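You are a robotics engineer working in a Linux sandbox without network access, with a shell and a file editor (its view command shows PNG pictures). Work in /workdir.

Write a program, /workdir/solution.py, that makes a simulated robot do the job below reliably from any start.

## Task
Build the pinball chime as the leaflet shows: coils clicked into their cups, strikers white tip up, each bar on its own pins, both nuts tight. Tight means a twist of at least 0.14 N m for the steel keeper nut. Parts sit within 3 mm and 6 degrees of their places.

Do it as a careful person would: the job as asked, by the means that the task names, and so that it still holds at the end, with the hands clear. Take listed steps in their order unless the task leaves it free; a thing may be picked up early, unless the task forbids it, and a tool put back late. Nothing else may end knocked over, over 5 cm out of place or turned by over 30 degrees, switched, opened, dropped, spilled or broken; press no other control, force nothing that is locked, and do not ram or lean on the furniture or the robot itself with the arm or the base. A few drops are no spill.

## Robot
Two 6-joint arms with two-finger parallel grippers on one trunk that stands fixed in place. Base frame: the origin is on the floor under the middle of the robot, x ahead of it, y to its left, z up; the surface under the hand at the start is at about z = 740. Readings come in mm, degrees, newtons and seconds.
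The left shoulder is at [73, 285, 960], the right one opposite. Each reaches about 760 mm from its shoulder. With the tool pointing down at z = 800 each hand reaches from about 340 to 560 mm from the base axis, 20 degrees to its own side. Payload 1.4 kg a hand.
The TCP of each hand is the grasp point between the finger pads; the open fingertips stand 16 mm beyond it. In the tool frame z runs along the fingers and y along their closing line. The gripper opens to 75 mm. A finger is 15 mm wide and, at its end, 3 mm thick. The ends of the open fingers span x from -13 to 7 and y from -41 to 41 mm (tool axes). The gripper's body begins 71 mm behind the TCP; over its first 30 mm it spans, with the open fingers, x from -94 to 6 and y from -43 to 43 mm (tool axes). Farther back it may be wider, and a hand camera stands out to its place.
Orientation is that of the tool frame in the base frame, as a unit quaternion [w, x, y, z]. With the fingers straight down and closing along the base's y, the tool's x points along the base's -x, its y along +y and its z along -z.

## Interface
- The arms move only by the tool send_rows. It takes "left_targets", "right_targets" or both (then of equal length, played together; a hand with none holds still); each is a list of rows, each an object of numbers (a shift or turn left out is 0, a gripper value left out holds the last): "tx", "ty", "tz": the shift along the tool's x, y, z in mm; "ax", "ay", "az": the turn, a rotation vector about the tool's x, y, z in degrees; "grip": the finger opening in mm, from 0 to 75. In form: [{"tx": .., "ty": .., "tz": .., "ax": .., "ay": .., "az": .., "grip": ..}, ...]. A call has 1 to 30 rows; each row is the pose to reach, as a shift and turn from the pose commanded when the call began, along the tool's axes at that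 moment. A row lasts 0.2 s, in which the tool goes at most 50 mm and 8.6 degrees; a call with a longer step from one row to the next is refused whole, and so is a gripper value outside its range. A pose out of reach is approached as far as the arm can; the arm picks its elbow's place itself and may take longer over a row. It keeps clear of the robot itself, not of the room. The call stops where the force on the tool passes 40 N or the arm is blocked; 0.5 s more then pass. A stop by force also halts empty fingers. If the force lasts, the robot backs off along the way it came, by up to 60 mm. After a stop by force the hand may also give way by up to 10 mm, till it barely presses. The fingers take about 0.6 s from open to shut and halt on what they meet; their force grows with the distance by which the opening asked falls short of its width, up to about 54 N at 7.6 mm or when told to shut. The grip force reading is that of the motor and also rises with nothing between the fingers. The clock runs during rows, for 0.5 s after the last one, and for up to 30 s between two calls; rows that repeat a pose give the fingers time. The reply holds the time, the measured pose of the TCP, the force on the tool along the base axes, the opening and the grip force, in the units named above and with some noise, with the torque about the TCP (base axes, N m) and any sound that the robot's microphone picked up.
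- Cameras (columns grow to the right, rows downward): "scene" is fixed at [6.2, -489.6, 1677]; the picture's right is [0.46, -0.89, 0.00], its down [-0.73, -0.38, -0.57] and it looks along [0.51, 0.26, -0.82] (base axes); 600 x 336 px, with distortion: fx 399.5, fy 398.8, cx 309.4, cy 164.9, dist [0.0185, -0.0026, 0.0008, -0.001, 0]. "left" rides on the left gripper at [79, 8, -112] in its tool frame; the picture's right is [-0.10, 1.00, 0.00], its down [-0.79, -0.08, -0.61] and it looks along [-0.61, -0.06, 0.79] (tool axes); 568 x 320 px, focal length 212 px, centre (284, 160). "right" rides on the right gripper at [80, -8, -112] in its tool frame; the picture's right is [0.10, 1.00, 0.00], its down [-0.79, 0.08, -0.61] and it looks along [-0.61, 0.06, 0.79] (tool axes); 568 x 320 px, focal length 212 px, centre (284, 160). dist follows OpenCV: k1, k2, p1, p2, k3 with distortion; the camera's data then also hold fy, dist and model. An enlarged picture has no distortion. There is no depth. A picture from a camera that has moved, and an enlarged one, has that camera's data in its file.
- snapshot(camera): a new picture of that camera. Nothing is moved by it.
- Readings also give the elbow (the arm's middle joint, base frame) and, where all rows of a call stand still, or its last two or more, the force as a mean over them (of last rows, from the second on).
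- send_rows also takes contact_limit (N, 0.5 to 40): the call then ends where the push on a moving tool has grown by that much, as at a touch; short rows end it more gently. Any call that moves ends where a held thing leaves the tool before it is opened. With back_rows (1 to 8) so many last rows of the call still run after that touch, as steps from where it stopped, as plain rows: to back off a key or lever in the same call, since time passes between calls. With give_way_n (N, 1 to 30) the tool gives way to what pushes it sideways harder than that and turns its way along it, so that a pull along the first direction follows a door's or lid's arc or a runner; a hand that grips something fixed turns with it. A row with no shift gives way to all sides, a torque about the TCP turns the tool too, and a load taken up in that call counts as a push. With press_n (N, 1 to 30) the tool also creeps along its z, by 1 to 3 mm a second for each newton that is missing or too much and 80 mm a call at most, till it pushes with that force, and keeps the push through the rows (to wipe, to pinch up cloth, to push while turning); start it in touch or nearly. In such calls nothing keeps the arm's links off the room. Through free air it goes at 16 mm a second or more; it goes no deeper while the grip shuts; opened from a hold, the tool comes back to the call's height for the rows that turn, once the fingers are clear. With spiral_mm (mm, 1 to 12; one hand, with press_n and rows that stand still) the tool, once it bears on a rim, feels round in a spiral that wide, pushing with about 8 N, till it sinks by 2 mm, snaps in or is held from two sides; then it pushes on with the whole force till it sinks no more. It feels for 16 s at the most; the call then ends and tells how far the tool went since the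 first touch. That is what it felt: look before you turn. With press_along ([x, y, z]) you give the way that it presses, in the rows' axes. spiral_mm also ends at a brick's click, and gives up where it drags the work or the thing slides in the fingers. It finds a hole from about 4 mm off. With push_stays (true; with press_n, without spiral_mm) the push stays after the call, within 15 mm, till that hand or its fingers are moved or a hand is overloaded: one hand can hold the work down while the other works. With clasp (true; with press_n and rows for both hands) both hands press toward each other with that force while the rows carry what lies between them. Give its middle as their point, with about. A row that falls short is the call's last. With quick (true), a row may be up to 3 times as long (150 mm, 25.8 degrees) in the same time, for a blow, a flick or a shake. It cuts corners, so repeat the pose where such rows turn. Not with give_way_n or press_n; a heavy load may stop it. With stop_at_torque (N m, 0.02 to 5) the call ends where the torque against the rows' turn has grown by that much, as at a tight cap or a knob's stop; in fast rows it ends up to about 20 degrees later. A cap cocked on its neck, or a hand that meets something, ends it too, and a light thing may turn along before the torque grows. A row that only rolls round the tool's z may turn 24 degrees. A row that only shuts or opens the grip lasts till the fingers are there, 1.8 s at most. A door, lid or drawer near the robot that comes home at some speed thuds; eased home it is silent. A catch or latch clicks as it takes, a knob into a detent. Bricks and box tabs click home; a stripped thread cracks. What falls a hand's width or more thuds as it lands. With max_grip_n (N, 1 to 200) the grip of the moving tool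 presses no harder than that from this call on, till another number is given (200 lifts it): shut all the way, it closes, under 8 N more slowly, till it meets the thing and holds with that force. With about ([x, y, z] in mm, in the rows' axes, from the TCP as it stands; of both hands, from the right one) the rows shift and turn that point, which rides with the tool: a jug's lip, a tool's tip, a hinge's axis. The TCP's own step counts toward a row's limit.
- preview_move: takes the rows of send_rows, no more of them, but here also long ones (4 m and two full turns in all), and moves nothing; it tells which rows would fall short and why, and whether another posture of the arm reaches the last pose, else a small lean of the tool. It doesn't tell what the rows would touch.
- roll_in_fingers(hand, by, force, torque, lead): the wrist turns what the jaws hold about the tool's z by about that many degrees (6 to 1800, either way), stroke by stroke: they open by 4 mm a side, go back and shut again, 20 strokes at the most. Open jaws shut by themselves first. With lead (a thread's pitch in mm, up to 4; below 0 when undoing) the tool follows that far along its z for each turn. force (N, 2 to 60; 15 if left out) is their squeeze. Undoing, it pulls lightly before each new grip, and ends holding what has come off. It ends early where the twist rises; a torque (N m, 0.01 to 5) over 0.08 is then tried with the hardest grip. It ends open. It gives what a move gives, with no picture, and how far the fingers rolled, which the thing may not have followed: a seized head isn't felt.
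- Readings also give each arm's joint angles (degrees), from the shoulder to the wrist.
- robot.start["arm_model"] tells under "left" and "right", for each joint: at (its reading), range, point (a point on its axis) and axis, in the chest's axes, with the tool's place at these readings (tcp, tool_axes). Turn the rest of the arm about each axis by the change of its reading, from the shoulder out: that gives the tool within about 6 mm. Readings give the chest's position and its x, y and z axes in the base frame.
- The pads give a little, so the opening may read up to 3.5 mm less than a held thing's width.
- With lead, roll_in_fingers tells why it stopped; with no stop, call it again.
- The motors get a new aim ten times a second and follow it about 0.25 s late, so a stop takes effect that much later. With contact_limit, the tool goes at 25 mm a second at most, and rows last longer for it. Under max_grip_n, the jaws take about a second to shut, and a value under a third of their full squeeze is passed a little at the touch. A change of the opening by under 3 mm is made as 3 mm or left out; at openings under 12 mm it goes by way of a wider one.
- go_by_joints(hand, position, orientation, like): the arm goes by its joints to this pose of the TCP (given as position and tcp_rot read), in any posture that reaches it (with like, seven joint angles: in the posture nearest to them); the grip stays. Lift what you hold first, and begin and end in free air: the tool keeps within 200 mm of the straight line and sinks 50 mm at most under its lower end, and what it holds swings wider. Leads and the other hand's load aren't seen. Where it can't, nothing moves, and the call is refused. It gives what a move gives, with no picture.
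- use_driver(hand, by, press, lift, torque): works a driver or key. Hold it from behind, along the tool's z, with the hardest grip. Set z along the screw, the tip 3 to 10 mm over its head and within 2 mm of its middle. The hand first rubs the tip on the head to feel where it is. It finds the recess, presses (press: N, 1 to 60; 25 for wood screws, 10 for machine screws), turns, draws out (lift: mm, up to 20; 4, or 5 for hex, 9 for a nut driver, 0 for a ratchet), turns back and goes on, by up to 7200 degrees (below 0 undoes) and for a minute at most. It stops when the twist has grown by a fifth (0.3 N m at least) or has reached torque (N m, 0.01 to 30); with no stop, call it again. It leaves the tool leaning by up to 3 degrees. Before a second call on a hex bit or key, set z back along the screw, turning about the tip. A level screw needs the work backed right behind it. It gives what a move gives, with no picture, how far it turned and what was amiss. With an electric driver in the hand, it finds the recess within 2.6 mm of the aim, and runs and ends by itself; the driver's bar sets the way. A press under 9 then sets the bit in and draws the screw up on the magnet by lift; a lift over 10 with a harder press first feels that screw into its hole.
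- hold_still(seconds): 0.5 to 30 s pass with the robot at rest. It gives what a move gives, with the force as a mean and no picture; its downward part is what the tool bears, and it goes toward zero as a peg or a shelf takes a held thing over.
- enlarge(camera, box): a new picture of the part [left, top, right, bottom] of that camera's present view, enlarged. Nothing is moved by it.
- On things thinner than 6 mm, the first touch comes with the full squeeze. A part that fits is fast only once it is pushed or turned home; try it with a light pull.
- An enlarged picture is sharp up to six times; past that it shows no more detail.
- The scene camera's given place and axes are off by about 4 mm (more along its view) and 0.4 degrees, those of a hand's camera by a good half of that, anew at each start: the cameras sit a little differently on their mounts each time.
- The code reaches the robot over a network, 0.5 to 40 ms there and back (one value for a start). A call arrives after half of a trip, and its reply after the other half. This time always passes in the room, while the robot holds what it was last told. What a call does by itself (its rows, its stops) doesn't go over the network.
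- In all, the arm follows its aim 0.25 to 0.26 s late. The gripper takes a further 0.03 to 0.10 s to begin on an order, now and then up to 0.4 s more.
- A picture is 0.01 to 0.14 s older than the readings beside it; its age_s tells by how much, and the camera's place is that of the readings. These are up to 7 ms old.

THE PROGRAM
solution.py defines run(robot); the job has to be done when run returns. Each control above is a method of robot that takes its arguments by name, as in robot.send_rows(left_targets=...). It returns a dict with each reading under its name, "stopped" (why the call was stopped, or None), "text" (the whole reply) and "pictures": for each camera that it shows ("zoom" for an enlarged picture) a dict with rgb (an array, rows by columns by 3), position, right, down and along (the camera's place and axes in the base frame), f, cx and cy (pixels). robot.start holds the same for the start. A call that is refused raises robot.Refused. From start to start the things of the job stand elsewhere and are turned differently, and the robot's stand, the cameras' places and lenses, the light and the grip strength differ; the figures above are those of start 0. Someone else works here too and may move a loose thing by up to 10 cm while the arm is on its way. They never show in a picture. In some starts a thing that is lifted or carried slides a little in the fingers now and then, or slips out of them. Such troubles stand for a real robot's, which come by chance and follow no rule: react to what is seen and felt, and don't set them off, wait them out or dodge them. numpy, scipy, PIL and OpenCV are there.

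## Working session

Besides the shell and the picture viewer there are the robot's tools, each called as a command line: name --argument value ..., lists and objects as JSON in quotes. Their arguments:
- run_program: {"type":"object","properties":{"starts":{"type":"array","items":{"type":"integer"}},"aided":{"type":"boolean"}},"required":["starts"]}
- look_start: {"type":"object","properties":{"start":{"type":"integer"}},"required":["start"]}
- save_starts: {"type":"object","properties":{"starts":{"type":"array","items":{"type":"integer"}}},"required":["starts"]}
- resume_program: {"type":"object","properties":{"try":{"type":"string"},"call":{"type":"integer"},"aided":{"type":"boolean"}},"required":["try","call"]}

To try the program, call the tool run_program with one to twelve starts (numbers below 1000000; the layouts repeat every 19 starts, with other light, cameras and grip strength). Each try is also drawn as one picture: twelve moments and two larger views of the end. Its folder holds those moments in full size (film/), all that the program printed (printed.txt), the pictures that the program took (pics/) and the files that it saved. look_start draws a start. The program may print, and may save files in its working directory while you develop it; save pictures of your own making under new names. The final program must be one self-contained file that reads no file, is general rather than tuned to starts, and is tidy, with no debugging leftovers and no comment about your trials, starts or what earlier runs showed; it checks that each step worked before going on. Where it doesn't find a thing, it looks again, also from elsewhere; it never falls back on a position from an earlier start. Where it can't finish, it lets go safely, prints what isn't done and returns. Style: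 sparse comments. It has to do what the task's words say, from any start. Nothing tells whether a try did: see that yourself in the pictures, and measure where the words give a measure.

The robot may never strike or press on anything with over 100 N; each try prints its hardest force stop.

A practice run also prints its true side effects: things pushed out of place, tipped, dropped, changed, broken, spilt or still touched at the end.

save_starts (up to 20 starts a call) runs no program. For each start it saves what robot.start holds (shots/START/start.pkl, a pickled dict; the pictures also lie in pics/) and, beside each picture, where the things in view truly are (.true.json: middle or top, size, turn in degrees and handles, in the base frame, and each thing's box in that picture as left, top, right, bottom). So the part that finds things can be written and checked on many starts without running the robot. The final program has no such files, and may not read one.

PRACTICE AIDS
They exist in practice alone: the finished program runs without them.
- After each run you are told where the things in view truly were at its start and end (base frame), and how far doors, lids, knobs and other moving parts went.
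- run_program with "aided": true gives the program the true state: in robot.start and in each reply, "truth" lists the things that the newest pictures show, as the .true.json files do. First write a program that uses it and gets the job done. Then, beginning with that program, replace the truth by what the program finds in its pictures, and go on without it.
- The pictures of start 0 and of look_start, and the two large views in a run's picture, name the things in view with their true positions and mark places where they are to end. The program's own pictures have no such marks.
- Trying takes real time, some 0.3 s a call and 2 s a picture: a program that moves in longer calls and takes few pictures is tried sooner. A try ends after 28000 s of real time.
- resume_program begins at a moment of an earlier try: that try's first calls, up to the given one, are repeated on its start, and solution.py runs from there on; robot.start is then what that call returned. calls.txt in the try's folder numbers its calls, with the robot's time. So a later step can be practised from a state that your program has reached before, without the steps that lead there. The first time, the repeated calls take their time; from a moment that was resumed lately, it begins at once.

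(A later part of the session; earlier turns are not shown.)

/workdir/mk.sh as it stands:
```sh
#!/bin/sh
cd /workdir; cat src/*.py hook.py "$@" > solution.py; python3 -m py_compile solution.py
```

```bash
cd /workdir; cat src/c_parts.py src/d_arm.py
```

```text
# ---------------------------------------------------------------- the parts (mm; origins at their feet)

TABLE = 740.0
PLATE, RING, GROMMET, PIN_TOP, SHOULDER, STUD_TOP = 6.0, 12.6, 66.2, 80.0, 72.7, 87.5
BLOCK_TOP, RAILS = 21.0, 14.0
BACK_ROW, STUD_X, THREAD_PITCH = 40.0, 100.0, 0.8
# Per note: its place across the frame, the length of its bar and the span of the bar's holes.
NOTES = {"long": (-56.0, 170.0, 94.0), "medium": (0.0, 150.0, 83.0), "short": (56.0, 130.0, 72.0)}
GREY = (0, 0, -1)
WHITE = (1, 0, -0.5)


def frame_shape(cups):
    s = Shape()
    s.box(0, 0, 0, PLATE, 230, 140)
    s.outline(0, 0, PLATE, 230, 140, 7, RED, FAR, 4)
    s.outline(0, 0, PLATE, 230, 140, 7, ANY, NEAR, 4)
    for name, (x, _, span) in NOTES.items():
        if name in cups:
            s.circle(x, BACK_ROW - span / 2, RING, 19.48, LIGHT)
            s.circle(x, BACK_ROW - span / 2, RING, 16.26, LIGHT, hole=True)
        s.rod(x, BACK_ROW - span / 2, PLATE, RING - 0.5, 16 if name in cups else 19.4)
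        s.outline(x + 18.05, -61.94, PLATE, 20.34, 8.28, 0.5, LIGHT)
        for y in (BACK_ROW - span, BACK_ROW):
            s.rod(x, y, PLATE, GROMMET - 2.8, 4.5)
            s.wall(x, y, 22, GROMMET - 3, 4.5, ANY, weight=0.5)
            s.rod(x, y, GROMMET - 2.84, GROMMET, 6.78)
            s.circle(x, y, GROMMET, 6.78, RED, FAR)
            s.circle(x, y, GROMMET - 2.84, 6.78, RED, NEAR)
            s.rod(x, y, GROMMET, PIN_TOP - 0.7, 2.5)
            s.wall(x, y, GROMMET, PIN_TOP - 1.5, 2.54, ANY, 6)
            s.circle(x, y, PIN_TOP - 0.94, 2.51, ANY, FAR)
    for x in (-STUD_X, STUD_X):
        s.rod(x, BACK_ROW, PLATE, SHOULDER, 6)
        s.wall(x, BACK_ROW, 22, SHOULDER, 6.0, ANY, 8)
        s.circle(x, BACK_ROW, SHOULDER, 6.0, ANY)
        s.rod(x, BACK_ROW, SHOULDER, STUD_TOP - 0.7, 2.4)
        s.wall(x, BACK_ROW, SHOULDER, STUD_TOP - 1.5, 2.42, ANY, 8)
        s.circle(x, BACK_ROW, STUD_TOP - 0.93, 2.5, ANY, FAR)
    return s


def block_shape():
    s = Shape()
    s.box(0, 0, 0, BLOCK_TOP, 190, 200)
    s.outline(0, 0, BLOCK_TOP, 190, 200, 6, YELLOW, FAR, 4)
    s.outline(0, 0, BLOCK_TOP, 190, 200, 6, ANY, NEAR, 4)
    s.outline(0, 0, 1, 190, 200, 6, YELLOW, NEAR, 6)
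    return s


def coil_shape():
    s = Shape()
    s.rod(0, 0, 0, 37, 15.45)
    s.rod(0, 0, 37, 39.8, 15.9)
    s.circle(0, 0, 39.7, 15.9, LIGHT, FAR)
    s.circle(0, 0, 39.7, 5.65, LIGHT, hole=True)
    s.circle(0, 0, 37.0, 15.9, LIGHT, NEAR)
    s.wall(0, 0, 6, 34, 15.48, YELLOW, 12)
    s.circle(0, 0, 35.0, 15.48, (0, 1, -0.5), NEAR)
    s.circle(0, 0, 5.1, 15.48, (0, -1, 0.5), NEAR)
    return s


def striker_shape():
    s = Shape()
    s.rod(0, 0, 0, 53, 5.45)
    s.wall(0, 0, 2, 47, 5.48, ANY, 24)
    s.wall(0, 0, 47.8, 52.3, 5.6, WHITE, 5)
    s.circle(0, 0, 47.7, 5.6, WHITE, NEAR)
    s.circle(0, 0, 55.8, 3.25, LIGHT, FAR)
    s.circle(0, 0, 0.7, 5.48, ANY, NEAR)
    return s


def nut_shape():
    s = Shape()
    s.rod(0, 0, 0, 13.3, 9.5)
    s.circle(0, 0, 13.3, 9.65, ANY)
    s.circle(0, 0, 13.3, 2.59, LIGHT, hole=True, weight=1.5)
    return s


def bar_shape(length, span):
    s = Shape()
    s.box(0, 0, 0, 4, 31.6, length - 2)
    s.outline(0, 0, 4, 32, length, 4, ANY, step=4)
    s.outline(0, 0, 0, 32, length, 4, ANY, NEAR, step=6, weight=0.5)
    s.marks[np.abs(s.marks[:, 7]) > 0.9, 13] *= 3
    for y in (-span / 2, span / 2):
        s.circle(0, y, 4, 2.98, LIGHT, hole=True, n=24)
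    return s


def strip_shape():
    s = Shape()
    s.box(0, 0, 0, 5, 222, 19.6)
    s.outline(0, 0, 5, 224, 20, 4, RED, FAR, 4)
    s.outline(0, 0, 0, 224, 20, 4, RED, NEAR, 4)
    for x, r in ((-STUD_X, 2.95), (-56, 3.46), (0, 3.46), (56, 3.46), (STUD_X, 2.95)):
        s.circle(x, 0, 5, r, RED, hole=True, n=20)
    return s


def finger_shape(width):
    """The fingers' outlines as a hand camera sees them, in tool axes."""
    s = Shape()
    for k in (-1, 1):
        for a, b, out, step in (((7.7, 2.25, 8.5), (7.7, 5.55, -9.5), (0, k, 0), 1.5),
                                ((7.9, 7.07, -16.5), (7.9, 20.9, -49.5), (0, k, 0), 3),
                                ((7.7, 1.0, 11.5), (7.7, 1.6, 11.5), UP, 0.05),
                                ((-17.4, 0, 0.5), (-26.5, 0, -14.5), (0, -k, 0), 2),
                                ((-26.5, 0, -14.5), (-39.5, 0, -34.5), (0, -k, 0), 3)):
            a, b = ((x, k * (width / 2 + u), z) for x, u, z in (a, b))
            s.line(a, b, out, DARK, step=step)
    return s


def hand_pieces(width):
    """Convex pieces of the fingers, then of the gripper's body and camera, in tool axes."""
    tip = [(8, 0, 12.5), (8, 2.5, 12.5), (5, 0, 16), (-7, 0, 16), (-7, 3, 16), (5, 3, 16)]
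    knee = [(8, 0, -12), (8, 6.5, -12), (-26, 0, -12), (-26, 6.5, -12)]
    flare = [(8, 0, -45), (8, 20, -45), (-50, 0, -45), (-50, 20, -45)]
    root = [(8, 0, -71), (8, 26, -71), (8, 25, -56), (-94, 0, -71), (-94, 26, -71), (-94, 26, -60), (-94, 0, -60)]
    pieces = [np.array([(x, k * (width / 2 + u), z) for x, u, z in a + b], float)
              for k in (-1, 1) for a, b in ((tip, knee), (knee, flare), (flare, root))]
    for xs, ys, zs in (((-94, 6), (-43, 43), (-101, -63)), ((-90, -2), (-50, 50), (-200, -80)),
                       ((62, 100), (-24, 24), (-136, -98))):
        pieces.append(np.array([(x, y, z) for x in xs for y in ys for z in zs], float))
    return pieces


# ---------------------------------------------------------------- the arms

class Failed(Exception):
    pass


class Chain:
    """Kinematics of one arm."""
    JOINTS = [0, 1, 3, 4, 5, 6]

    def __init__(self, model, chest):
        self.zero, self.range, points, axes = (np.array(model[k], float)[self.JOINTS]
                                               for k in ("at", "range", "point", "axis"))
        self.points, self.axes = points + chest, unit(axes)
        U, _, V = np.linalg.svd(np.array(model["tool_axes"], float).T)
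        self.tool = pose(np.array(model["tcp"]) + chest, U @ V)
        self.base = self.points[0]

    def forward(self, q):
        """The tool's pose and its Jacobian (base axes, per degree)."""
        R, t, axes, points = np.eye(3), np.zeros(3), np.zeros((6, 3)), np.zeros((6, 3))
        for i in range(6):
            axes[i], points[i] = R @ self.axes[i], R @ self.points[i] + t
            R = R @ rot(self.axes[i] * (q[i] - self.zero[i]))
            t = points[i] - R @ self.points[i]
        T = pose(t, R) @ self.tool
        return T, np.vstack([np.radians(np.cross(axes, T[:3, 3] - points)).T, axes.T])

    def inverse(self, T):
        """Joint angles for a tool pose, or None; they are not held to the joints' ranges."""
        way = bearing(T[:3, 3] - self.base)
        q = np.array([way * self.axes[0, 2], 40, 70, 50, 90, 0])
        start, J = self.forward(q)
        q[5] = wrap(heading_of(T) - heading_of(start)) * np.sign(J[5, 5])
        scale = np.array([1, 1, 1, 4, 4, 4.0])
        for _ in range(30):
            now, J = self.forward(q)
            e = np.r_[T[:3, 3] - now[:3, 3], np.degrees(cv2.Rodrigues(T[:3, :3] @ now[:3, :3].T)[0][:, 0])] * scale
            if np.abs(e).max() < 0.05:
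                return q
            J = J * scale[:, None]
            d = np.linalg.solve(J.T @ J + 0.01 * np.eye(6), J.T @ e)
            q = q + d * min(1, 25 / np.abs(d).max())
            q[2] = max(q[2], 18)
        return None

    def room(self, q):
        """Degrees left to the nearest joint limit, or to a nearly straight elbow."""
        if q is None:
            return -99.0
        return float(min((q - self.range[:, 0]).min(), (self.range[:, 1] - q).min(), q[2] - 24))


class Arm:
    """One arm. Poses are true ones: the readings corrected by joint errors learnt from the camera."""

    def __init__(self, robot, side, state):
        self.robot, self.side, self.state = robot, side, state
        self.chain = Chain(robot.start["arm_model"][side], np.array(robot.start["chest position"], float))
        picture = Picture(robot.start["pictures"][side])
        self.mount, self.lens = inv(self.read) @ picture.pose, picture
        self.errors = np.zeros(6)
        self.doubt = np.diag([1.0, 1.5, 1.5, 2.0, 2.0, 2.5, 6.0, 6.0, 1.0]) ** 2
        self.anchor, self.anchor_place = None, None
        self.load, self.held = None, None

    def reading(self, name):
        return self.state[f"{self.side}_{name}"]

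    @property
    def read(self):
        w, x, y, z = self.reading("tcp_rot")
        return pose(self.reading("position"), Rotation.from_quat([x, y, z, w]).as_matrix())

    @property
    def joints(self):
        return np.array(self.reading("joint angles"), float)[Chain.JOINTS]

    @property
    def width(self):
        return float(self.reading("grip_width"))

    @property
    def force(self):
        return np.array(self.reading("wrist_force"), float)

    @property
    def tool(self):
        q = self.joints
        return self.chain.forward(q + self.errors)[0] @ inv(self.chain.forward(q)[0]) @ self.read

    @property
    def camera(self):
        return self.tool @ self.mount

    def room(self, T):
        q = self.chain.inverse(T)
        return -99.0 if q is None else min(self.chain.room(q - self.errors), q[2] - 22)

    def as_read(self, T):
        """What the readings will be with the tool at T."""
        q = self.chain.inverse(T)
        q = self.joints if q is None else q - self.errors
        return self.chain.forward(q)[0] @ inv(self.chain.forward(q + self.errors)[0]) @ T

    def take(self, reply):
        self.state.update({k: v for k, v in reply.items() if k != "pictures"})
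        return reply

    def send(self, steps, grip=None, **options):
        rows = [dict(zip(("tx", "ty", "tz", "ax", "ay", "az"), map(float, d))) for d in steps]
        if grip is not None:
            for row in rows:
                row["grip"] = float(np.clip(grip, 0, 75))
        return self.take(self.robot.send_rows(**{self.side + "_targets": rows}, **options))

    def between(self, A, B, s):
        """Interpolates with the closing line level and the wrist turning the way its range allows."""
        ways = [bearing(T[:3, 3] - self.chain.base) for T in (A, B)]
        a, b = (way + wrap(heading_of(T) - way) for T, way in zip((A, B), ways))
        Ra, Rb = rot((0, 0, -a)) @ A[:3, :3], rot((0, 0, -b)) @ B[:3, :3]
        return pose(A[:3, 3] + s * (B[:3, 3] - A[:3, 3]),
                    rot((0, 0, a + s * (b - a))) @ Ra @ rot(s * rotvec(Ra.T @ Rb))), abs(b - a)

    def move(self, *goals, step=30.0, turn=7.0, grip=None, **options):
        """Goes through the poses in straight lines."""
        path, last = [], self.read
        for goal in map(self.as_read, goals):
            d = gap(last, goal)
            swing = max(norm(d[3:]), np.hypot(self.between(last, goal, 0)[1], tilt_of(goal) - tilt_of(last)))
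            n = int(np.ceil(max(norm(d[:3]) / step, swing / turn, 1e-3) * 1.15))
            s = np.arange(1, n + 1) / n
            path += [self.between(last, goal, k)[0] for k in 0.75 * s + 0.25 * (1 - np.cos(np.pi * s)) / 2]
            last = goal
        while path:
            start = self.read
            far = [k for k, T in enumerate(path) if k == 30 or norm(gap(start, T)[3:]) > 120]
            n = far[0] if far else len(path)
            reply = self.send([gap(start, T) for T in path[:n]], grip, **options)
            path = path[n:]
            if reply["stopped"]:
                break
        return reply

    def settle(self, goal, point=(0, 0, 0), within=0.4, tries=6, axes=(1, 1, 0.5)):
        """Works against the joints' friction until a point of the tool is where goal has it."""
        calm = self.force
        for _ in range(tries):
            off = apply(goal, point) - apply(self.tool, point)
            if norm(off * axes) < within and norm(gap(self.tool, goal)[3:]) < 0.6:
                return True
            if self.move(goal)["stopped"] or norm(self.force - calm) > 12:
                break
        return False

    def jaws(self, width, force=None):
        options = {} if force is None else {"max_grip_n": force}
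        return self.send([np.zeros(6)] * (2 if width > self.width else 4), width, **options)

    def wait(self, seconds=0.5):
        return self.take(self.robot.hold_still(seconds=seconds))

    def look(self, *details, wide=False):
        """A view with one enlarged picture for each set of points (base frame)."""
        pictures, size = [], self.lens.size.astype(float)
        for points in details:
            X = apply(inv(self.camera), points)
            uv = np.clip(self.lens.project(X[X[:, 2] > 10]), 0, size)
            if not len(uv):
                continue
            span = size * np.clip((np.ptp(uv, axis=0) + 12).dot(np.diag(1 / size)).max(), 1 / 5.5, 1)
            if span[0] > 0.85 * size[0]:
                wide = True
                continue
            corner = np.clip((uv.min(0) + uv.max(0) - span) / 2, 0, size - span)
            box = [int(round(v)) for v in (*corner, *(corner + span))]
            pictures.append(Picture(self.robot.enlarge(camera=self.side, box=box)["pictures"]["zoom"]))
        if wide or not pictures:
            pictures.append(Picture(self.robot.snapshot(camera=self.side)["pictures"][self.side]))
        return View(pictures, self.veil())

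    def look_round(self):
        w, h = self.lens.size
        boxes = [[int(v) for v in (x * w, y * h, (x + 0.38) * w, (y + 0.38) * h)] for x in (0, 0.31, 0.62) for y in (0, 0.35)]
        zooms = [Picture(self.robot.enlarge(camera=self.side, box=box)["pictures"]["zoom"]) for box in boxes]
        return View(zooms + self.look().pictures, self.veil())

    def veil(self):
        """Outlines of the hand in its own camera's picture."""
        veil = []
        for piece in hand_pieces(self.width)[:-1]:
            X = apply(inv(self.mount), piece)
            u = X[:, :2] / np.maximum(X[:, 2:], 5)
            u = (u[:, None] + 0.007 * np.array([(1, 1), (1, -1), (-1, 1), (-1, -1)])).reshape(-1, 2)
            veil.append(u[ConvexHull(u).vertices])
        return veil

    def find_mount(self):
        """Measures where the camera sits, from its picture of the open fingers."""
        shape = finger_shape(self.width)
        tips = [apply(self.tool, shape.marks[shape.marks[:, 1] * k > 0, :3]) for k in (-1, 1)]
        view = View(self.look(*tips, wide=True).pictures)
        fit = Fit(View(view.pictures[:1]), shape, inv(self.mount), (3, 3, 3, 0.01, 0.01, 0.01), 6)
        fit = Fit(view, shape, fit.T, (2, 2, 2, 0.01, 0.01, 0.01), 1.5)
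        good = fit.score > 0.6 and norm(gap(inv(self.mount), fit.T)[:3]) < 12
        if good:
            self.mount = inv(fit.T)
        return good

    def learn(self, thing, fit):
        """Kalman step on the joint errors, from a sighting of a thing that stands level."""
        if self.anchor is not thing:
            self.anchor, self.anchor_place = thing, np.r_[thing.T[:2, 3], yaw_of(thing.T)]
            self.doubt[6:], self.doubt[:, 6:] = 0, 0
            self.doubt[6:, 6:] = np.diag([8.0, 8.0, 1.5]) ** 2
        self.doubt += np.diag([0.05] * 6 + [0.2, 0.2, 0.05]) ** 2
        q, read = self.joints, self.read

        def mismatch(x):
            tool = self.chain.forward(q + x[:6])[0] @ inv(self.chain.forward(q)[0]) @ read
            return gap(tool @ self.mount @ fit.T, flat(x[6], x[7], thing.level, x[8]))

        x = np.r_[self.errors, self.anchor_place]
        r = mismatch(x)
        H = np.array([mismatch(x + 0.1 * e) - r for e in np.eye(9)]).T / 0.1
        noise = np.linalg.inv(fit.info + 1e-4 * np.eye(6)) + np.diag([1, 1, 1, 0.25, 0.25, 0.25]) ** 2
        if r @ np.linalg.solve(H @ self.doubt @ H.T + noise, r) > 25:
            self.doubt[6:, 6:] += np.diag([200.0, 200.0, 40.0]) ** 2
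        S = H @ self.doubt @ H.T + noise
        if r @ np.linalg.solve(S, r) > 60:
            return
        K = self.doubt @ H.T @ np.linalg.inv(S)
        x -= K @ r
        self.doubt -= K @ H @ self.doubt
        self.errors, self.anchor_place = x[:6], x[6:]
```

```bash
cd /workdir; cat src/e_things.py; cat hook.py; cat e6.py
```

```text
# ---------------------------------------------------------------- things and grasps

CLEAR = TABLE + STUD_TOP + 14


class Thing:
    """Something upright on the table. Its place is relative to its bed, if it stands on another thing."""

    def __init__(self, name, shape, level, period=360):
        self.name, self.own, self.level, self.period = name, shape, level, period
        self.bed, self.place, self.riders = None, None, []

    @property
    def T(self):
        return self.place if self.bed is None else self.bed.T @ self.place

    @T.setter
    def T(self, T):
        self.place = T if self.bed is None else inv(self.bed.T) @ T

    @property
    def shape(self):
        s = Shape().add(self.own, (0, 0, 0))
        for rider in self.riders:
            s.add(rider.own, rider.place[:3, 3], 0.3)
        return s

    def set_on(self, bed, place):
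        if self.bed:
            self.bed.riders.remove(self)
        self.bed, self.place = bed, place
        if bed:
            bed.riders.append(self)


class Part(Thing):
    """A part to be fitted; round ones have no period.

    It is pinched across width, pinch[0] above its foot and pinch[1] beyond the TCP,
    with the hand heading along way (own axes).
    """

    def __init__(self, kind, name, shape, level, width, pinch, force, way=None, shifts=(0,)):
        super().__init__(name, shape, level, 0 if way is None else 180)
        self.kind, self.width, self.pinch, self.force = kind, width, pinch, force
        self.way, self.shifts = way or 0, shifts

    def hold(self, tilt, shift):
        """The tool's pose in the part's axes."""
        return flat(0, 0, 0, self.way) @ pose((shift, 0, self.pinch[0]), downward(0, tilt)) @ pose((0, 0, -self.pinch[1]))


class Hand:
    """The room that the hand takes up between two openings."""

    def __init__(self, narrow, wide):
        pieces = [np.vstack(pair) for pair in zip(hand_pieces(narrow), hand_pieces(wide))]
        self.points = np.vstack(pieces)
        faces = [np.unique(ConvexHull(piece).equations.round(5), axis=0) for piece in pieces]
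        self.faces, self.firsts = np.vstack(faces), np.cumsum([0] + [len(f) for f in faces[:-1]])

    def clearance(self, T, cloud):
        P = apply(inv(T), cloud)
        P = P[(P[:, 2] < 40) & (np.abs(P[:, 1]) < 90) & (np.abs(P[:, 0]) < 125)]
        apart = np.maximum.reduceat(P @ self.faces[:, :3].T + self.faces[:, 3], self.firsts, 1)
        return float(min(apart.min(initial=30), apply(T, self.points)[:, 2].min() - TABLE + 3))


def stance(arm, part, hold, site, hand, cloud, rise):
    """The best turn about its own axis for a part held so at site: a merit (0 to 1 if it will do) and the turn."""
    way = bearing(site[:3, 3] - arm.chain.base)
    level = heading_of(site @ hold)
    spins = (0, 180) if part.period else wrap(way + np.array([0, -10, 10, -20, 20, -30, 30, -45, 45, -60, 60]) - level)
    best = -9.0, 0.0
    for spin in spins:
        T = site @ flat(0, 0, 0, spin) @ hold
        cost = abs(wrap(heading_of(T) - way)) / 600
        merit = min((hand.clearance(T, cloud) - 2) / 6, 1 - cost)
        if merit > best[0]:
            merit = min(merit, (arm.room(T) - 2) / 12)
        if merit > best[0]:
            merit = min(merit, (arm.room(raised(T, rise)) + 2) / 10)
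        if merit > best[0]:
            best = merit, spin
    return best

# ---- development hooks
import pickle as _pk, time as _tm, traceback as _tb, os as _os, functools as _ft
np.set_printoptions(precision=2,suppress=True,linewidth=220)
_LOG=open('log.txt','w')
def say(*a,both=False):
    print(*a,file=_LOG,flush=True)
    if both: print(*a)
class Rec:
    def __init__(s,robot,verbose=1):
        s._r=robot;s.start=robot.start;s.Refused=robot.Refused;s.n=0;s.verbose=verbose;s.truth=robot.start.get('truth',[]);globals()['REC']=s
    def __getattr__(s,name):
        f=getattr(s._r,name)
        def g(**k):
            r=f(**k);s.n+=1;s.truth=r.get('truth') or s.truth
            if name not in('snapshot','enlarge'):
                known=('left_','right_','chest ','time_s','stops so far')
                extra=[l for l in r['text'].split('\n') if not l.startswith(known) and 'joints allow' not in l and l!=r['stopped']]
                opts={a:b for a,b in k.items() if not a.endswith('_targets') and a!='seconds'}
                h='left' if 'left_targets' in k or k.get('hand')=='left' else 'right' if 'right_targets' in k or 'hand' in k else getattr(s,'h','left');s.h=h
                rows=k.get(h+'_targets');d='' if not rows else f'{len(rows)}r {np.array(list(rows[-1].values())).round(1)}'
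                if extra or r['stopped'] or opts or s.verbose>1:
                    say(f'   #{s.n} t={r.get("time_s")} {name[:9]} {h[0]} {d} {opts or ""} p={r.get(h+"_position")} F={r.get(h+"_wrist_force")} M={r.get(h+"_torque")} w={r.get(h+"_grip_width")} gf={r.get(h+"_grip_force")}',r['stopped'] or '',extra or '')
            return r
        return g
def canvas(view,S=3):
    b=view.pictures[0];k0=S*212.5/b.f if b.f<1000 else 1;W,H=b.size
    M=cv2.resize(b.rgb,(int(W*k0),int(H*k0)),interpolation=cv2.INTER_CUBIC)
    F=b.f*k0;C=(b.c+.5)*k0-.5
    for p in view.pictures[1:]:
        k=F/p.f;A=np.array([[k,0,C[0]-k*p.c[0]],[0,k,C[1]-k*p.c[1]]])
        cv2.warpAffine(p.rgb,A,M.shape[1::-1],M,flags=cv2.INTER_LINEAR,borderMode=cv2.BORDER_TRANSPARENT)
    return M,F,C
def _wrap(cls,name):
    def deco(f):
        old=getattr(cls,name)
        setattr(cls,name,lambda *a,**k:f(old,*a,**k))
    return deco
def _pose(T): return np.r_[T[:3,3],rotvec(T)]
_os.makedirs('views',exist_ok=True)
def _keep(tag,view,shape,T):
    V=dict(pics=[dict(rgb=cv2.imencode('.jpg',p.rgb,[1,95])[1],f=p.f,c=p.c,pose=p.pose) for p in view.pictures],veil=view.veil,solids=[(vars(a),b) for a,b in view.solids],shape=vars(shape),T=T)
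    _pk.dump(V,open(f'views/{REC.n:04d}_{tag.replace(" ","_")}.pkl','wb'))
@_wrap(Bench,'match')
def _(old,s,arm,view,thing,T,slack):
    f=old(s,arm,view,thing,T,slack);s._fits=getattr(s,'_fits',[])+[f];return f
@_wrap(Bench,'note')
def _(old,s,arm,thing,fit):
    pre=gap(thing.T,arm.camera@fit.T) if (thing.bed or thing).place is not None else None
    old(s,arm,thing,fit);s._noted=fit
    say(f'  #{REC.n} {arm.side[0]} sees {thing.name} {fit.score:.2f} n={fit.count} d={pre} at {_pose(thing.T)}',*(['err',arm.errors] if arm not in s.trained else []))
@_wrap(Bench,'sight')
def _(old,s,arm,view,thing):
    s._fits=[];r=old(s,arm,view,thing);f=s._noted if r else max(s._fits,key=lambda f:f.score)
    if not r: say(f'  #{REC.n} MISSED',thing.name,[(round(f.score,2),f.count) for f in s._fits])
    if not r or KEEP: _keep(thing.name,view,thing.shape,f.T)
    return r
@_wrap(Bench,'discover')
def _(old,s,arm,things,*a):
    s._fits=[];r=old(s,arm,things,*a);say(f'  #{REC.n} discover',[t.name for t in things],[round(f.score,2) for f in s._fits]);return r
@_wrap(Builder,'see_load')
def _(old,s,arm,view):
    h=arm.held;r=old(s,arm,view);T=inv(arm.mount)@arm.held
    f=Fit(view,arm.load.own,T,(.01,)*6,.5)
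    say(f'  #{REC.n} load {arm.load.name} {r} {f.score:.2f} n={f.count} d={gap(h,arm.held)} y={apply(arm.held,(0,0,arm.load.pinch[0]))}')
    if not r or KEEP: _keep('load',view,arm.load.own,T)
    return r
@_wrap(Builder,'offset')
def _(old,s,arm,*a):
    r=old(s,arm,*a);say(f'  #{REC.n} OFFSET',_pose(r),'F',arm.force);return r
@_wrap(Builder,'plan')
def _(old,s,parts,site,*a):
    t=_tm.time();r=old(s,parts,site,*a)
    say(f'#{REC.n} PLAN',parts[0].name,r and (r[0].side,r[1].T[:3,3],'tilt',round(lean_of(r[2]@pose(R=rot((180,0,0))))),r[2][:3,3]),round(_tm.time()-t,1),'s');return r
KEEP=True
def run(robot):
    global KEEP;KEEP=False
    robot=Rec(robot,1);b=Builder(robot);rng=np.random.default_rng(1)
    for arm in b.arms: b.park(arm);arm.find_mount()
    b.discover(b.arms[1],[b.frame],np.array([500.,0]),420)
    for a,hd,tl in ((b.arms[1],35,32),(b.arms[0],12,4)):
        b.train(a);goal=pose(b.frame.T[:3,3]+(-10,10,118),downward(hd,tl));b.travel(a,goal,40);a.move(goal);aim=a.read;base=aim.copy()
        b.sight(a,a.look(apply(b.frame.T,b.frame.own.corners())),b.frame);F=b.frame.T
        def steer(path):
            nonlocal aim
            a.send([gap(aim,T) for T in path]);aim=path[-1]
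        for name,extra,speed,ease in (('plain',0,2,0),('extra',1,2,0),('slow',1,1.2,0),('fast',1,4,0),('eased',1,2,1)):
            E=[]
            for k in range(7):
                G=pose(np.r_[rng.uniform(-1,1,2),0])@base
                q=a.chain.inverse(G);way=np.where(q>=a.chain.inverse(raised(G,12)),1,-1);way[[0,4,5]]=1
                off=-way*np.array([.5,.4,.4,.8,.8,.8])*extra
                hs=list(np.arange(14,0,-speed))+([.6] if ease else [])+[0]
                path=[a.chain.forward(a.chain.inverse(raised(G,h))+off*np.clip((h-5)/9,0,1))[0] for h in hs]
                steer([path[0]]*3+path)
                f=b.match(a,a.look(apply(F,b.frame.own.corners())),b.frame,F,4);S=F@inv(f.T)@inv(a.mount)
                E.append(np.r_[S[:3,3]-G[:3,3],rotvec(S@inv(G)),a.read[:3,3]-G[:3,3]])
            E=np.array(E);say(a.side,name,'seen sd',E[:,:6].std(0),'read sd',E[:,6:].std(0),'mean',E[:,:3].mean(0),both=True)
```

```bash
cd /workdir; cat src/f_job.py; cat e3.py; cat dev.py
```

```text
# ---------------------------------------------------------------- finding things

class Bench:
    """The two arms, and where everything is."""

    def __init__(self, robot):
        state = {k: v for k, v in robot.start.items() if k != "pictures"}
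        self.arms = [Arm(robot, side, state) for side in ("left", "right")]
        self.frame = Thing("frame", frame_shape(NOTES), TABLE)
        self.block = Thing("parts block", block_shape(), TABLE)
        on_block, on_rest = TABLE + BLOCK_TOP, TABLE + RAILS
        self.coils = [Part("coil", "coil", coil_shape(), on_block, 31, (27, 2), 60) for _ in NOTES]
        self.strikers = [Part("striker", "striker", striker_shape(), TABLE + 5, 11, (42, 5), 30) for _ in NOTES]
        self.nuts = [Part("nut", "nut", nut_shape(), on_block, 20, (8.5, 10), 25) for _ in range(2)]
        self.bars = {note: Part("bar", note + " bar", bar_shape(length, span), on_rest, 32, (2, 8), 40, 90, (0, -15))
                     for note, (_, length, span) in NOTES.items()}
        self.strip = Part("strip", "keeper strip", strip_shape(), on_rest, 20, (2.5, 10), 40, 0, (0, -28, 28, -78))
        for k in range(3):
            self.coils[k].set_on(self.block, flat(64 * (k - 1), 68, BLOCK_TOP))
            self.strikers[k].set_on(self.block, flat(62 * (k - 1), 0.4, 5))
        for nut, x in zip(self.nuts, (-35, 35)):
            nut.set_on(self.block, flat(x, -64.7, BLOCK_TOP))
        self.things = [self.frame, self.block, self.strip, *self.bars.values(),
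                       *self.coils, *self.strikers, *self.nuts]
        self.busy, self.trained = None, []

    def standing(self):
        held = [arm.load for arm in self.arms]
        return [t for t in self.things if t not in held and (t.bed or t).place is not None]

    def cloud(self, but):
        return np.vstack([apply(t.T, t.own.cloud()) for t in self.standing() if t is not but])

    def screen(self, arm, view, thing):
        """Tells the view what may hide a thing."""
        back = inv(arm.camera)
        view.solids = [(t.own, back @ t.T) for t in self.standing() if t is not thing and t.bed is not thing]
        if arm.load not in (None, thing):
            view.solids.append((arm.load.own, inv(arm.mount) @ arm.held))

    def match(self, arm, view, thing, T, slack):
        """Fits a standing thing that is within slack of T."""
        loose = 1 if arm in self.trained else 4
        if isinstance(thing, Part):
            lean = 0.5 * loose if thing.period else 0.3
            sigma = (slack, slack, loose * (2 if thing.bed is None else 0.4), lean, lean, slack / 2 if thing.period else 0.01)
        else:
            sigma = (slack + 4 * loose,) * 3 + (loose, loose, 3)
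        fit = Fit(view, thing.shape, inv(arm.camera) @ T, sigma, slack)
        enough = fit.count > (0.25 * len(thing.own.marks) if thing.period else 12)
        fit.good = enough and fit.score > (0.62 if isinstance(thing, Part) else 0.6)
        return fit

    def scan(self, arm, view, thing, centre, reach, yaws):
        cell = 1.5 if not thing.period else 2.0 if reach < 50 else 4.0 if thing.level == TABLE else 3.0
        found = seek(view, arm.camera, thing.shape, np.r_[centre[:2], thing.level], reach, yaws, cell, 6)
        fits = [self.match(arm, view, thing, T, 4 * cell) for T in found]
        return max(fits, key=lambda fit: fit.good + fit.score)

    def note(self, arm, thing, fit):
        if thing.period and thing.bed is None:
            if thing.place is None:
                thing.T = arm.camera @ fit.T
            arm.learn(thing, fit)
        thing.T = arm.camera @ fit.T

    def sight(self, arm, view, thing):
        """Updates a thing's pose from a view; it may have been moved."""
        self.screen(arm, view, thing)
        fit = self.match(arm, view, thing, thing.T, 4)
        if fit.score < 0.75 or not fit.good:
            turns = yaw_of(thing.T) + np.arange(-6, 7, 2) if thing.period else [0]
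            again = self.scan(arm, view, thing, thing.T[:3, 3], 24, turns)
            fit = max(fit, again, key=lambda f: f.good + f.score)
        if fit.good:
            self.note(arm, thing, fit)
        return fit.good

    def discover(self, arm, things, centre, reach):
        """Searches all that the hand camera sees from where it is."""
        view = arm.look_round()
        for thing in things:
            self.screen(arm, view, thing)
            fit = self.scan(arm, view, thing, centre, reach, np.arange(0, thing.period, 4))
            if fit.good and fit.score > 0.68:
                thing.place = None
                self.note(arm, thing, fit)

    # ------------------------------------------------------------ getting about

    def home(self, arm):
        return pose((280, 0.93 * arm.chain.base[1], 980), downward(0, 0))

    def over(self, arm, T):
        """T, raised till the hand and its load clear everything."""
        points = np.vstack(hand_pieces(arm.width) + ([apply(arm.held, arm.load.own.corners())] if arm.load else []))
        return raised(T, max(0.0, CLEAR - apply(T, points)[:, 2].min()))

    def travel(self, arm, goal, grip=None):
        if self.busy not in (None, arm):
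            self.park(self.busy)
        self.busy = arm
        up = self.over(arm, arm.tool)
        if up[2, 3] - arm.tool[2, 3] > 3:
            arm.move(up, step=15)
        arm.move(self.over(arm, goal), grip=grip)

    def park(self, arm):
        self.busy = None
        self.travel(arm, self.home(arm))
        self.busy = None

    def viewpoint(self, arm, point, height, swing=0.0, back=30.0):
        """A pose in reach from which the camera sees a point ahead of the fingers."""
        way = bearing(point - arm.chain.base)
        for tilt in (0, 10, 20, 30, 40):
            for short in (0, 40, 80) if tilt < 40 else range(0, 400, 40):
                spot = point[:2] - (short - back) * rot((0, 0, way))[:2, 0] - height * np.tan(np.radians(tilt)) * rot((0, 0, way + swing))[:2, 0]
                T = pose((*spot, TABLE + height), downward(way + swing, tilt))
                if arm.room(T) > 5:
                    return T
        return self.home(arm)

    def train(self, arm):
        """Learns an arm's joint errors from views of the frame."""
        if arm in self.trained:
            return
        for height, swing in ((190, 0), (150, -35), (150, 35), (130, 0)):
            self.travel(arm, self.viewpoint(arm, self.frame.T[:3, 3], height, swing), 75)
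            view = arm.look(apply(self.frame.T, self.frame.own.corners()), wide=True)
            self.screen(arm, view, self.frame)
            fit = self.scan(arm, view, self.frame, self.frame.T[:3, 3], 140, yaw_of(self.frame.T) + np.arange(-32, 33, 4))
            if fit.good:
                self.note(arm, self.frame, fit)
        self.trained.append(arm)

    def survey(self):
        for arm in self.arms:
            self.park(arm)
            if not arm.find_mount():
                arm.find_mount()
        for arm in self.arms[::-1]:
            if self.frame.place is None:
                self.discover(arm, [self.frame], np.array([500.0, 0.0]), 420)
        if self.frame.place is None:
            raise Failed("the frame was not found")
        for arm in self.arms:
            self.train(arm)
            side = np.sign(arm.chain.base[1])
            for x, y in ((260, 0), (160, -120)):
                missing = [t for t in self.things if t.bed is None and t.place is None]
                point = apply(self.frame.T, (-side * x, y, 0))
                wanted = [t for t in missing if (t is self.block) == (side < 0)]
                if wanted:
                    self.travel(arm, self.viewpoint(arm, point, 240), 0)
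                    self.discover(arm, wanted, point, 300)


# ---------------------------------------------------------------- picking and placing

class Builder(Bench):
    GAPE = 14.0

    def rise(self, site):
        return CLEAR - site[2, 3]

    def plan(self, parts, site):
        """The arm, part and hold that do best at both ends of the way to site."""
        best = -9.0, None
        for part in parts:
            hand, cloud = Hand(part.width, part.width + self.GAPE), self.cloud(part)
            for arm in self.arms:
                for tilt in range(0, 51, 4):
                    for shift in part.shifts:
                        hold, cost = part.hold(tilt, shift), tilt / 100 + abs(shift) / 200
                        merit = 1.0
                        for T in (site, part.T):
                            if merit > 0 and merit - cost + 1 > best[0]:
                                merit = min(merit, stance(arm, part, hold, T, hand, cloud, self.rise(T))[0])
                        if merit > 0 and merit - cost + 1 > best[0]:
                            best = merit - cost + 1, (arm, part, hold)
        return best[1]

    def see_part(self, arm, part):
        points = apply(part.T, part.own.corners())
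        view = arm.look(points, wide=True) if part.bed is None else \
            arm.look(points, apply(part.bed.T, part.bed.own.corners()))
        return (part.bed is None or self.sight(arm, view, part.bed)) and self.sight(arm, view, part)

    def pick(self, arm, part, hold):
        hand = Hand(part.width, part.width + self.GAPE)
        spin = flat(0, 0, 0, stance(arm, part, hold, part.T, hand, self.cloud(part), self.rise(part.T))[1])
        self.travel(arm, raised(part.T @ spin @ hold, 70), 60)
        point = (0, 0, part.pinch[1])
        top = part.own.corners()[:, 2].max() - part.pinch[0] + 16 - part.pinch[1]
        for height in (top + 8, 0):
            if not self.see_part(arm, part):
                raise Failed(f"the {part.name} was not seen")
            arm.move(raised(part.T @ spin @ hold, height), step=12, grip=part.width + self.GAPE)
            arm.settle(raised(part.T @ spin @ hold, height), point, 0.8, 3)
        for _ in range(2):
            if not self.see_part(arm, part):
                raise Failed(f"the {part.name} was not seen")
            if norm(apply(part.T @ spin @ hold, point) - apply(arm.tool, point)) < 1.2:
                break
            arm.settle(part.T @ spin @ hold, point, 0.6, 4)
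        arm.jaws(0, part.force)
        if abs(arm.width - part.width + 1) > 3.5:
            raise Failed(f"the {part.name} was not gripped")
        self.see_part(arm, part)
        arm.load, arm.held = part, inv(arm.tool) @ part.T @ spin
        part.set_on(None, None)
        arm.move(raised(arm.tool, 25), step=6)

    def see_load(self, arm, view):
        """Measures how the load sits in the fingers."""
        part = arm.load
        self.screen(arm, view, part)
        start, pivot = inv(arm.mount) @ arm.held, apply(inv(arm.held), (0, 0, part.pinch[1]))
        spin = 1.0 if part.period else 0.01
        fit = Fit(view, part.own, start, (0.5, 0.5, 0.5, 0.7, 0.7, 0.7 * spin), 1.5, pivot)
        wide = Fit(view, part.own, start, (3, 3, 3, 5, 5, 3 * spin), 6, pivot)
        if wide.score > fit.score + 0.1:
            fit = wide
        if fit.score > 0.5:
            arm.held = arm.mount @ fit.T
        return fit.score > 0.5

    def offset(self, arm, seat, spots):
        """Looks, and gives the load's pose in the axes of its seat."""
        load = arm.tool @ arm.held
        details = [np.vstack([apply(load, spot), apply(self.frame.T @ seat, spot * (1, 1, 0.3))]) for spot in spots]
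        view = arm.look(*details, apply(self.frame.T, self.frame.own.corners()))
        if not self.sight(arm, view, self.frame):
            raise Failed("the frame was not seen")
        if not self.see_load(arm, view):
            raise Failed("the load was not seen")
        return inv(self.frame.T @ seat) @ arm.tool @ arm.held

    def line_up(self, arm, seat, spots, height, within, tries=4):
        """Brings the load to a height over its seat."""
        for k in range(tries + 1):
            off = self.offset(arm, seat, spots)
            error = max(norm((apply(off, spot.mean(0)) - spot.mean(0))[:2]) for spot in spots)
            if error < within and abs(off[2, 3] - height) < 1.5 and lean_of(off) < 1.2 or k == tries:
                return error
            goal = self.frame.T @ seat @ flat(0, 0, height) @ inv(arm.held)
            arm.move(goal, step=12)
            arm.settle(goal, arm.held[:3, 3], 0.7 * within)

    def carry(self, arm, seat, entry):
        """Takes the load to just above its seat; gives the seat turned to suit the hand, and the spots to watch."""
        part = arm.load
        hand, site = Hand(part.width, part.width + self.GAPE), self.frame.T @ seat
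        seat = seat @ flat(0, 0, 0, stance(arm, part, inv(arm.held), site, hand, self.cloud(part), self.rise(site))[1])
        spots = [part.own.corners()]
        self.travel(arm, self.frame.T @ seat @ inv(arm.held))
        self.line_up(arm, seat, spots, entry + 14, 1.5, 1)
        self.line_up(arm, seat, spots, entry + 3, 0.35)
        return seat, spots
def run(robot):
    robot=Rec(robot,2);b=Builder(robot)
    try:
        b.survey()
        x,_,span=NOTES['long'];seat=flat(x,BACK_ROW-span/2,PLATE)
        arm,part,hold=b.plan(b.coils,b.frame.T@seat)
        b.pick(arm,part,hold)
        seat,spots=b.carry(arm,seat,RING-PLATE)
        down=arm.tool[:3,:3].T@-UP
        for k in range(4):
            arm.send([np.r_[down*3,0,0,0]]);b.offset(arm,seat,spots)
        for n in (8,16,25,30):
            r=arm.send([np.zeros(6)]*15,press_n=n,press_along=list(map(float,down)));b.offset(arm,seat,spots)
            if 'click' in r['text']: break
        arm.jaws(45);arm.load=None;part.set_on(b.frame,seat);b.travel(arm,arm.tool);b.see_part(arm,part);say(_pose(inv(seat)@part.place))
    except Exception: say(_tb.format_exc(),both=True)
import glob,pickle,os,sys
import numpy as np,cv2
np.set_printoptions(precision=2,suppress=True,linewidth=200)
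def source(upto='z'):
    return ''.join(open(f).read() for f in sorted(glob.glob('/workdir/src/*.py')) if os.path.basename(f)[0]<=upto)
exec(compile(source(),'src','exec'))
def canvas(view,S=3):
    b=view.pictures[0];W,H=b.size
    M=cv2.resize(b.rgb,(int(W*S),int(H*S)),interpolation=cv2.INTER_CUBIC)
    F=b.f*S;C=(b.c+.5)*S-.5
    for p in view.pictures[1:]:
        k=F/p.f;A=np.array([[k,0,C[0]-k*p.c[0]],[0,k,C[1]-k*p.c[1]]])
        cv2.warpAffine(p.rgb,A,M.shape[1::-1],M,flags=cv2.INTER_LINEAR,borderMode=cv2.BORDER_TRANSPARENT)
    return M,F,C
def draw(view,items,out=None,S=3,crop=True):
    M,F,C=canvas(view,S);U=[]
    for h in view.veil: cv2.polylines(M,[np.int32(h*F+C)],True,(255,0,255),1)
    for shape,T in items:
        k,P,X,n,tone,w=view.visible(shape,T)
        if not len(k): continue
        off,st,g=view.find_edges(X,n,tone,1.0)
        near=(st*np.exp(-.5*(off/(1.3*(0.1+0.7*g[:,None])))**2)).max(1)
        uv=F*X[:,:2]/X[:,2:]+C;U.append(uv)
        for u,nn,q in zip(uv,n,near):
            t=np.array([nn[1],-nn[0]])*1.5
            cv2.line(M,tuple(np.int32((u-t)*16)),tuple(np.int32((u+t)*16)),(0,255,0) if q>.4 else (255,255,0),1,cv2.LINE_AA,4)
    if crop and U:
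        U=np.vstack(U);a=np.maximum(U.min(0)-25,0).astype(int);b=(U.max(0)+25).astype(int)
        M=M[a[1]:b[1],a[0]:b[0]]
    if out: cv2.imwrite(out,M[...,::-1])
    return M
def tile(ims,out,width=1900):
    rows=[];cur=[];w=0
    for i in ims:
        if w+i.shape[1]>width and cur: rows.append(cur);cur=[];w=0
        cur.append(i);w+=i.shape[1]+4
    rows.append(cur)
    H=sum(max(i.shape[0] for i in r)+4 for r in rows);W=max(sum(i.shape[1]+4 for i in r) for r in rows)
    M=np.zeros((H,W,3),np.uint8);y=0
    for r in rows:
        x=0
        for i in r: M[y:y+i.shape[0],x:x+i.shape[1]]=i;x+=i.shape[1]+4
        y+=max(i.shape[0] for i in r)+4
    cv2.imwrite(out,M[...,::-1])
def calibrate(build,g,free,cases,rounds=4,reach=1.5,sigma=(20,20,20,6,6,6),verbose=True):
    """cases: list of [view,T]; refines geometry g and the poses."""
    for it in range(rounds):
        sh=build(g);A=np.zeros((len(free),)*2);b=np.zeros(len(free));rs=[]
        alts=[build(dict(g,**{k:g[k]+1e-3})) for k in free]
        for c in cases:
            view,T=c[:2]
            f=Fit(view,sh,T,sigma,reach);c[1]=T=f.T
            k,P,X,n,tone,w=view.visible(sh,T)
            wd=max(reach*0.6**it/1.5,0.25)
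            off,st,gr=view.find_edges(X,n,tone,2.5*wd)
            like=st*np.exp(-.5*(off/wd)**2);j=like.argmax(1);tot=like.max(1);aim=off[np.arange(len(j)),j]
            way=np.c_[n,-np.sum(n*X[:,:2],1)/X[:,2]]@T[:3,:3]
            J=np.c_[way,np.radians(np.cross(P,way))];eye=inv(T)[:3,3]
            Jg=np.array([np.sum((a.edges(eye)[0][k]-P)*way,1)/1e-3 for a in alts]).T
            ww=tot/(tot+.25)/(0.1+.7*gr)**2
            H=J.T@(J*ww[:,None])+np.diag(1/np.array(sigma,float)**2);B=J.T@(Jg*ww[:,None])
            A+=Jg.T@(Jg*ww[:,None])-B.T@np.linalg.solve(H,B);b+=Jg.T@(ww*aim)-B.T@np.linalg.solve(H,J.T@(ww*aim))
            rs.append(f.score)
        A+=np.eye(len(free))*.3
        d=np.linalg.solve(A,b);sd=np.sqrt(np.diag(np.linalg.inv(A)))
        for k,x in zip(free,d): g[k]+=x
    if verbose: print(np.array(rs),' '.join(f'{k}={g[k]:.2f}({s:.2f})' for k,s in zip(free,sd)))
    return g
def plot(series,title='',size=(310,250)):
    W,H=size;M=np.full((H,W,3),255,np.uint8)
    X=np.concatenate([s[0] for s in series]);Y=np.concatenate([s[1] for s in series])
    x0,x1,y0,y1=X.min(),X.max()+1e-9,Y.min(),Y.max()+1e-9
    f=lambda x,y:(int(10+(x-x0)/(x1-x0)*(W-20)),int(H-20-(y-y0)/(y1-y0)*(H-40)))
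    cv2.line(M,f(0,y0),f(0,y1),(200,200,200));cv2.line(M,f(x0,0),f(x1,0),(200,200,200))
    for (x,y,line),c in zip(series,[(0,0,255),(255,0,0),(0,150,0),(0,0,0)]):
        P=[f(a,b) for a,b in zip(x,y)]
        for p in P: cv2.circle(M,p,2,c,-1)
        if line: cv2.polylines(M,[np.int32(P)],False,c,1)
    cv2.putText(M,f'{title} y {y0:.2f}..{y1:.2f}',(3,12),0,.42,(0,0,0));cv2.putText(M,f'x {x0:.2f}..{x1:.2f}',(3,H-4),0,.42,(0,0,0))
    return M
```

```bash
cd /workdir; sed -i 's/((b.arms\[1\],35,32),(b.arms\[0\],12,4))/((b.arms[1],40,42),(b.arms[0],-20,20))/; s/(-10,10,118)/(-25,0,122)/' e6.py; ./mk.sh e6.py; ls runs | tail -3; ls runs/008*; nproc
```

```text
009_start2
010_start2
011_start2
calls.txt
film
film.png
log.txt
pics
printed.txt
solution.py
views
2
```

run_program --starts '[2]' --aided true

```text
start 2: the program ran to its end; ended at 246 s after 186 calls; force stops 0; side effects: none; picture: runs/012_start2/film.png
truly, at the start (base frame, mm): chime frame middle [502.0, 109.0, 784.0], turned -78.0 degrees; chime striker middle [542.0, -95.0, 773.0], turned -77.0 degrees; long chime bar middle [476.0, 335.0, 756.0], turned -48.0 degrees; chime striker middle [556.0, -156.0, 773.0], turned -77.0 degrees; medium chime bar middle [388.0, 433.0, 756.0], turned -48.0 degrees; chime striker middle [569.0, -216.0, 773.0], turned -77.0 degrees; short chime bar middle [432.0, 384.0, 756.0], turned -48.0 degrees; red keeper strip middle [332.0, 238.0, 756.0], turned -78.0 degrees; chime coil middle [608.0, -78.0, 781.0], turned -77.0 degrees; chime coil middle [622.0, -141.0, 781.0], turned -77.0 degrees; chime coil middle [636.0, -203.0, 781.0], turned -77.0 degrees; steel keeper nut middle [485.0, -136.0, 768.0], turned -77.0 degrees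; steel keeper nut middle [500.0, -204.0, 768.0], turned -77.0 degrees; keeper rest middle [332.0, 238.0, 747.0], turned 12.0 degrees; chime bar rest middle [432.0, 384.0, 747.0], turned -48.0 degrees; chime parts block middle [556.0, -156.0, 750.0], turned -77.0 degrees
truly, at the end (base frame, mm): chime frame middle [502.0, 109.0, 784.0], turned -78.0 degrees; chime striker middle [542.0, -95.0, 773.0], turned -77.0 degrees; long chime bar middle [476.0, 335.0, 756.0], turned -48.0 degrees; chime striker middle [556.0, -156.0, 773.0], turned -77.0 degrees; medium chime bar middle [388.0, 433.0, 756.0], turned -48.0 degrees; chime striker middle [569.0, -216.0, 773.0], turned -77.0 degrees; short chime bar middle [432.0, 384.0, 756.0], turned -48.0 degrees; red keeper strip middle [332.0, 238.0, 756.0], turned -78.0 degrees; chime coil middle [608.0, -78.0, 781.0], turned -77.0 degrees; chime coil middle [622.0, -141.0, 781.0], turned -77.0 degrees; chime coil middle [636.0, -203.0, 781.0], turned -77.0 degrees; steel keeper nut middle [485.0, -136.0, 768.0], turned -77.0 degrees; steel keeper nut middle [500.0, -204.0, 768.0], turned -77.0 degrees; keeper rest middle [332.0, 238.0, 747.0], turned 12.0 degrees; chime parts block middle [556.0, -156.0, 750.0], turned -77.0 degrees; chime bar rest middle [432.0, 384.0, 747.0], turned -48.0 degrees
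right plain seen sd [0.54 0.65 0.54 0.04 0.04 0.02] read sd [0.34 0.42 0.47] mean [ 7.7  4.4 12.6]
right extra seen sd [0.4  0.4  0.51 0.1  0.06 0.08] read sd [0.49 0.32 0.47] mean [ 8.24  3.66 12.49]
right slow seen sd [0.28 0.48 0.62 0.16 0.08 0.1 ] read sd [0.49 0.31 0.66] mean [ 8.15  3.66 12.64]
right fast seen sd [0.56 0.48 0.26 0.08 0.05 0.1 ] read sd [0.39 0.53 0.25] mean [ 8.74  3.77 13.17]
right eased seen sd [0.52 0.46 0.66 0.11 0.05 0.17] read sd [0.41 0.36 0.64] mean [ 7.96  3.73 12.61]
left plain seen sd [0.26 0.63 0.42 0.02 0.05 0.01] read sd [0.26 0.35 0.47] mean [-5.37  4.48  2.68]
left extra seen sd [0.28 0.36 0.53 0.09 0.1  0.11] read sd [0.4  0.49 0.49] mean [-4.65  5.54  3.12]
left slow seen sd [0.36 0.22 0.73 0.03 0.17 0.1 ] read sd [0.34 0.21 0.61] mean [-4.69  5.58  3.23]
left fast seen sd [0.46 0.2  0.55 0.03 0.09 0.05] read sd [0.63 0.59 0.44] mean [-4.83  5.94  2.65]
left eased seen sd [0.25 0.52 0.69 0.04 0.06 0.07] read sd [0.28 0.47 0.64] mean [-4.76  6.16  3.06]
```

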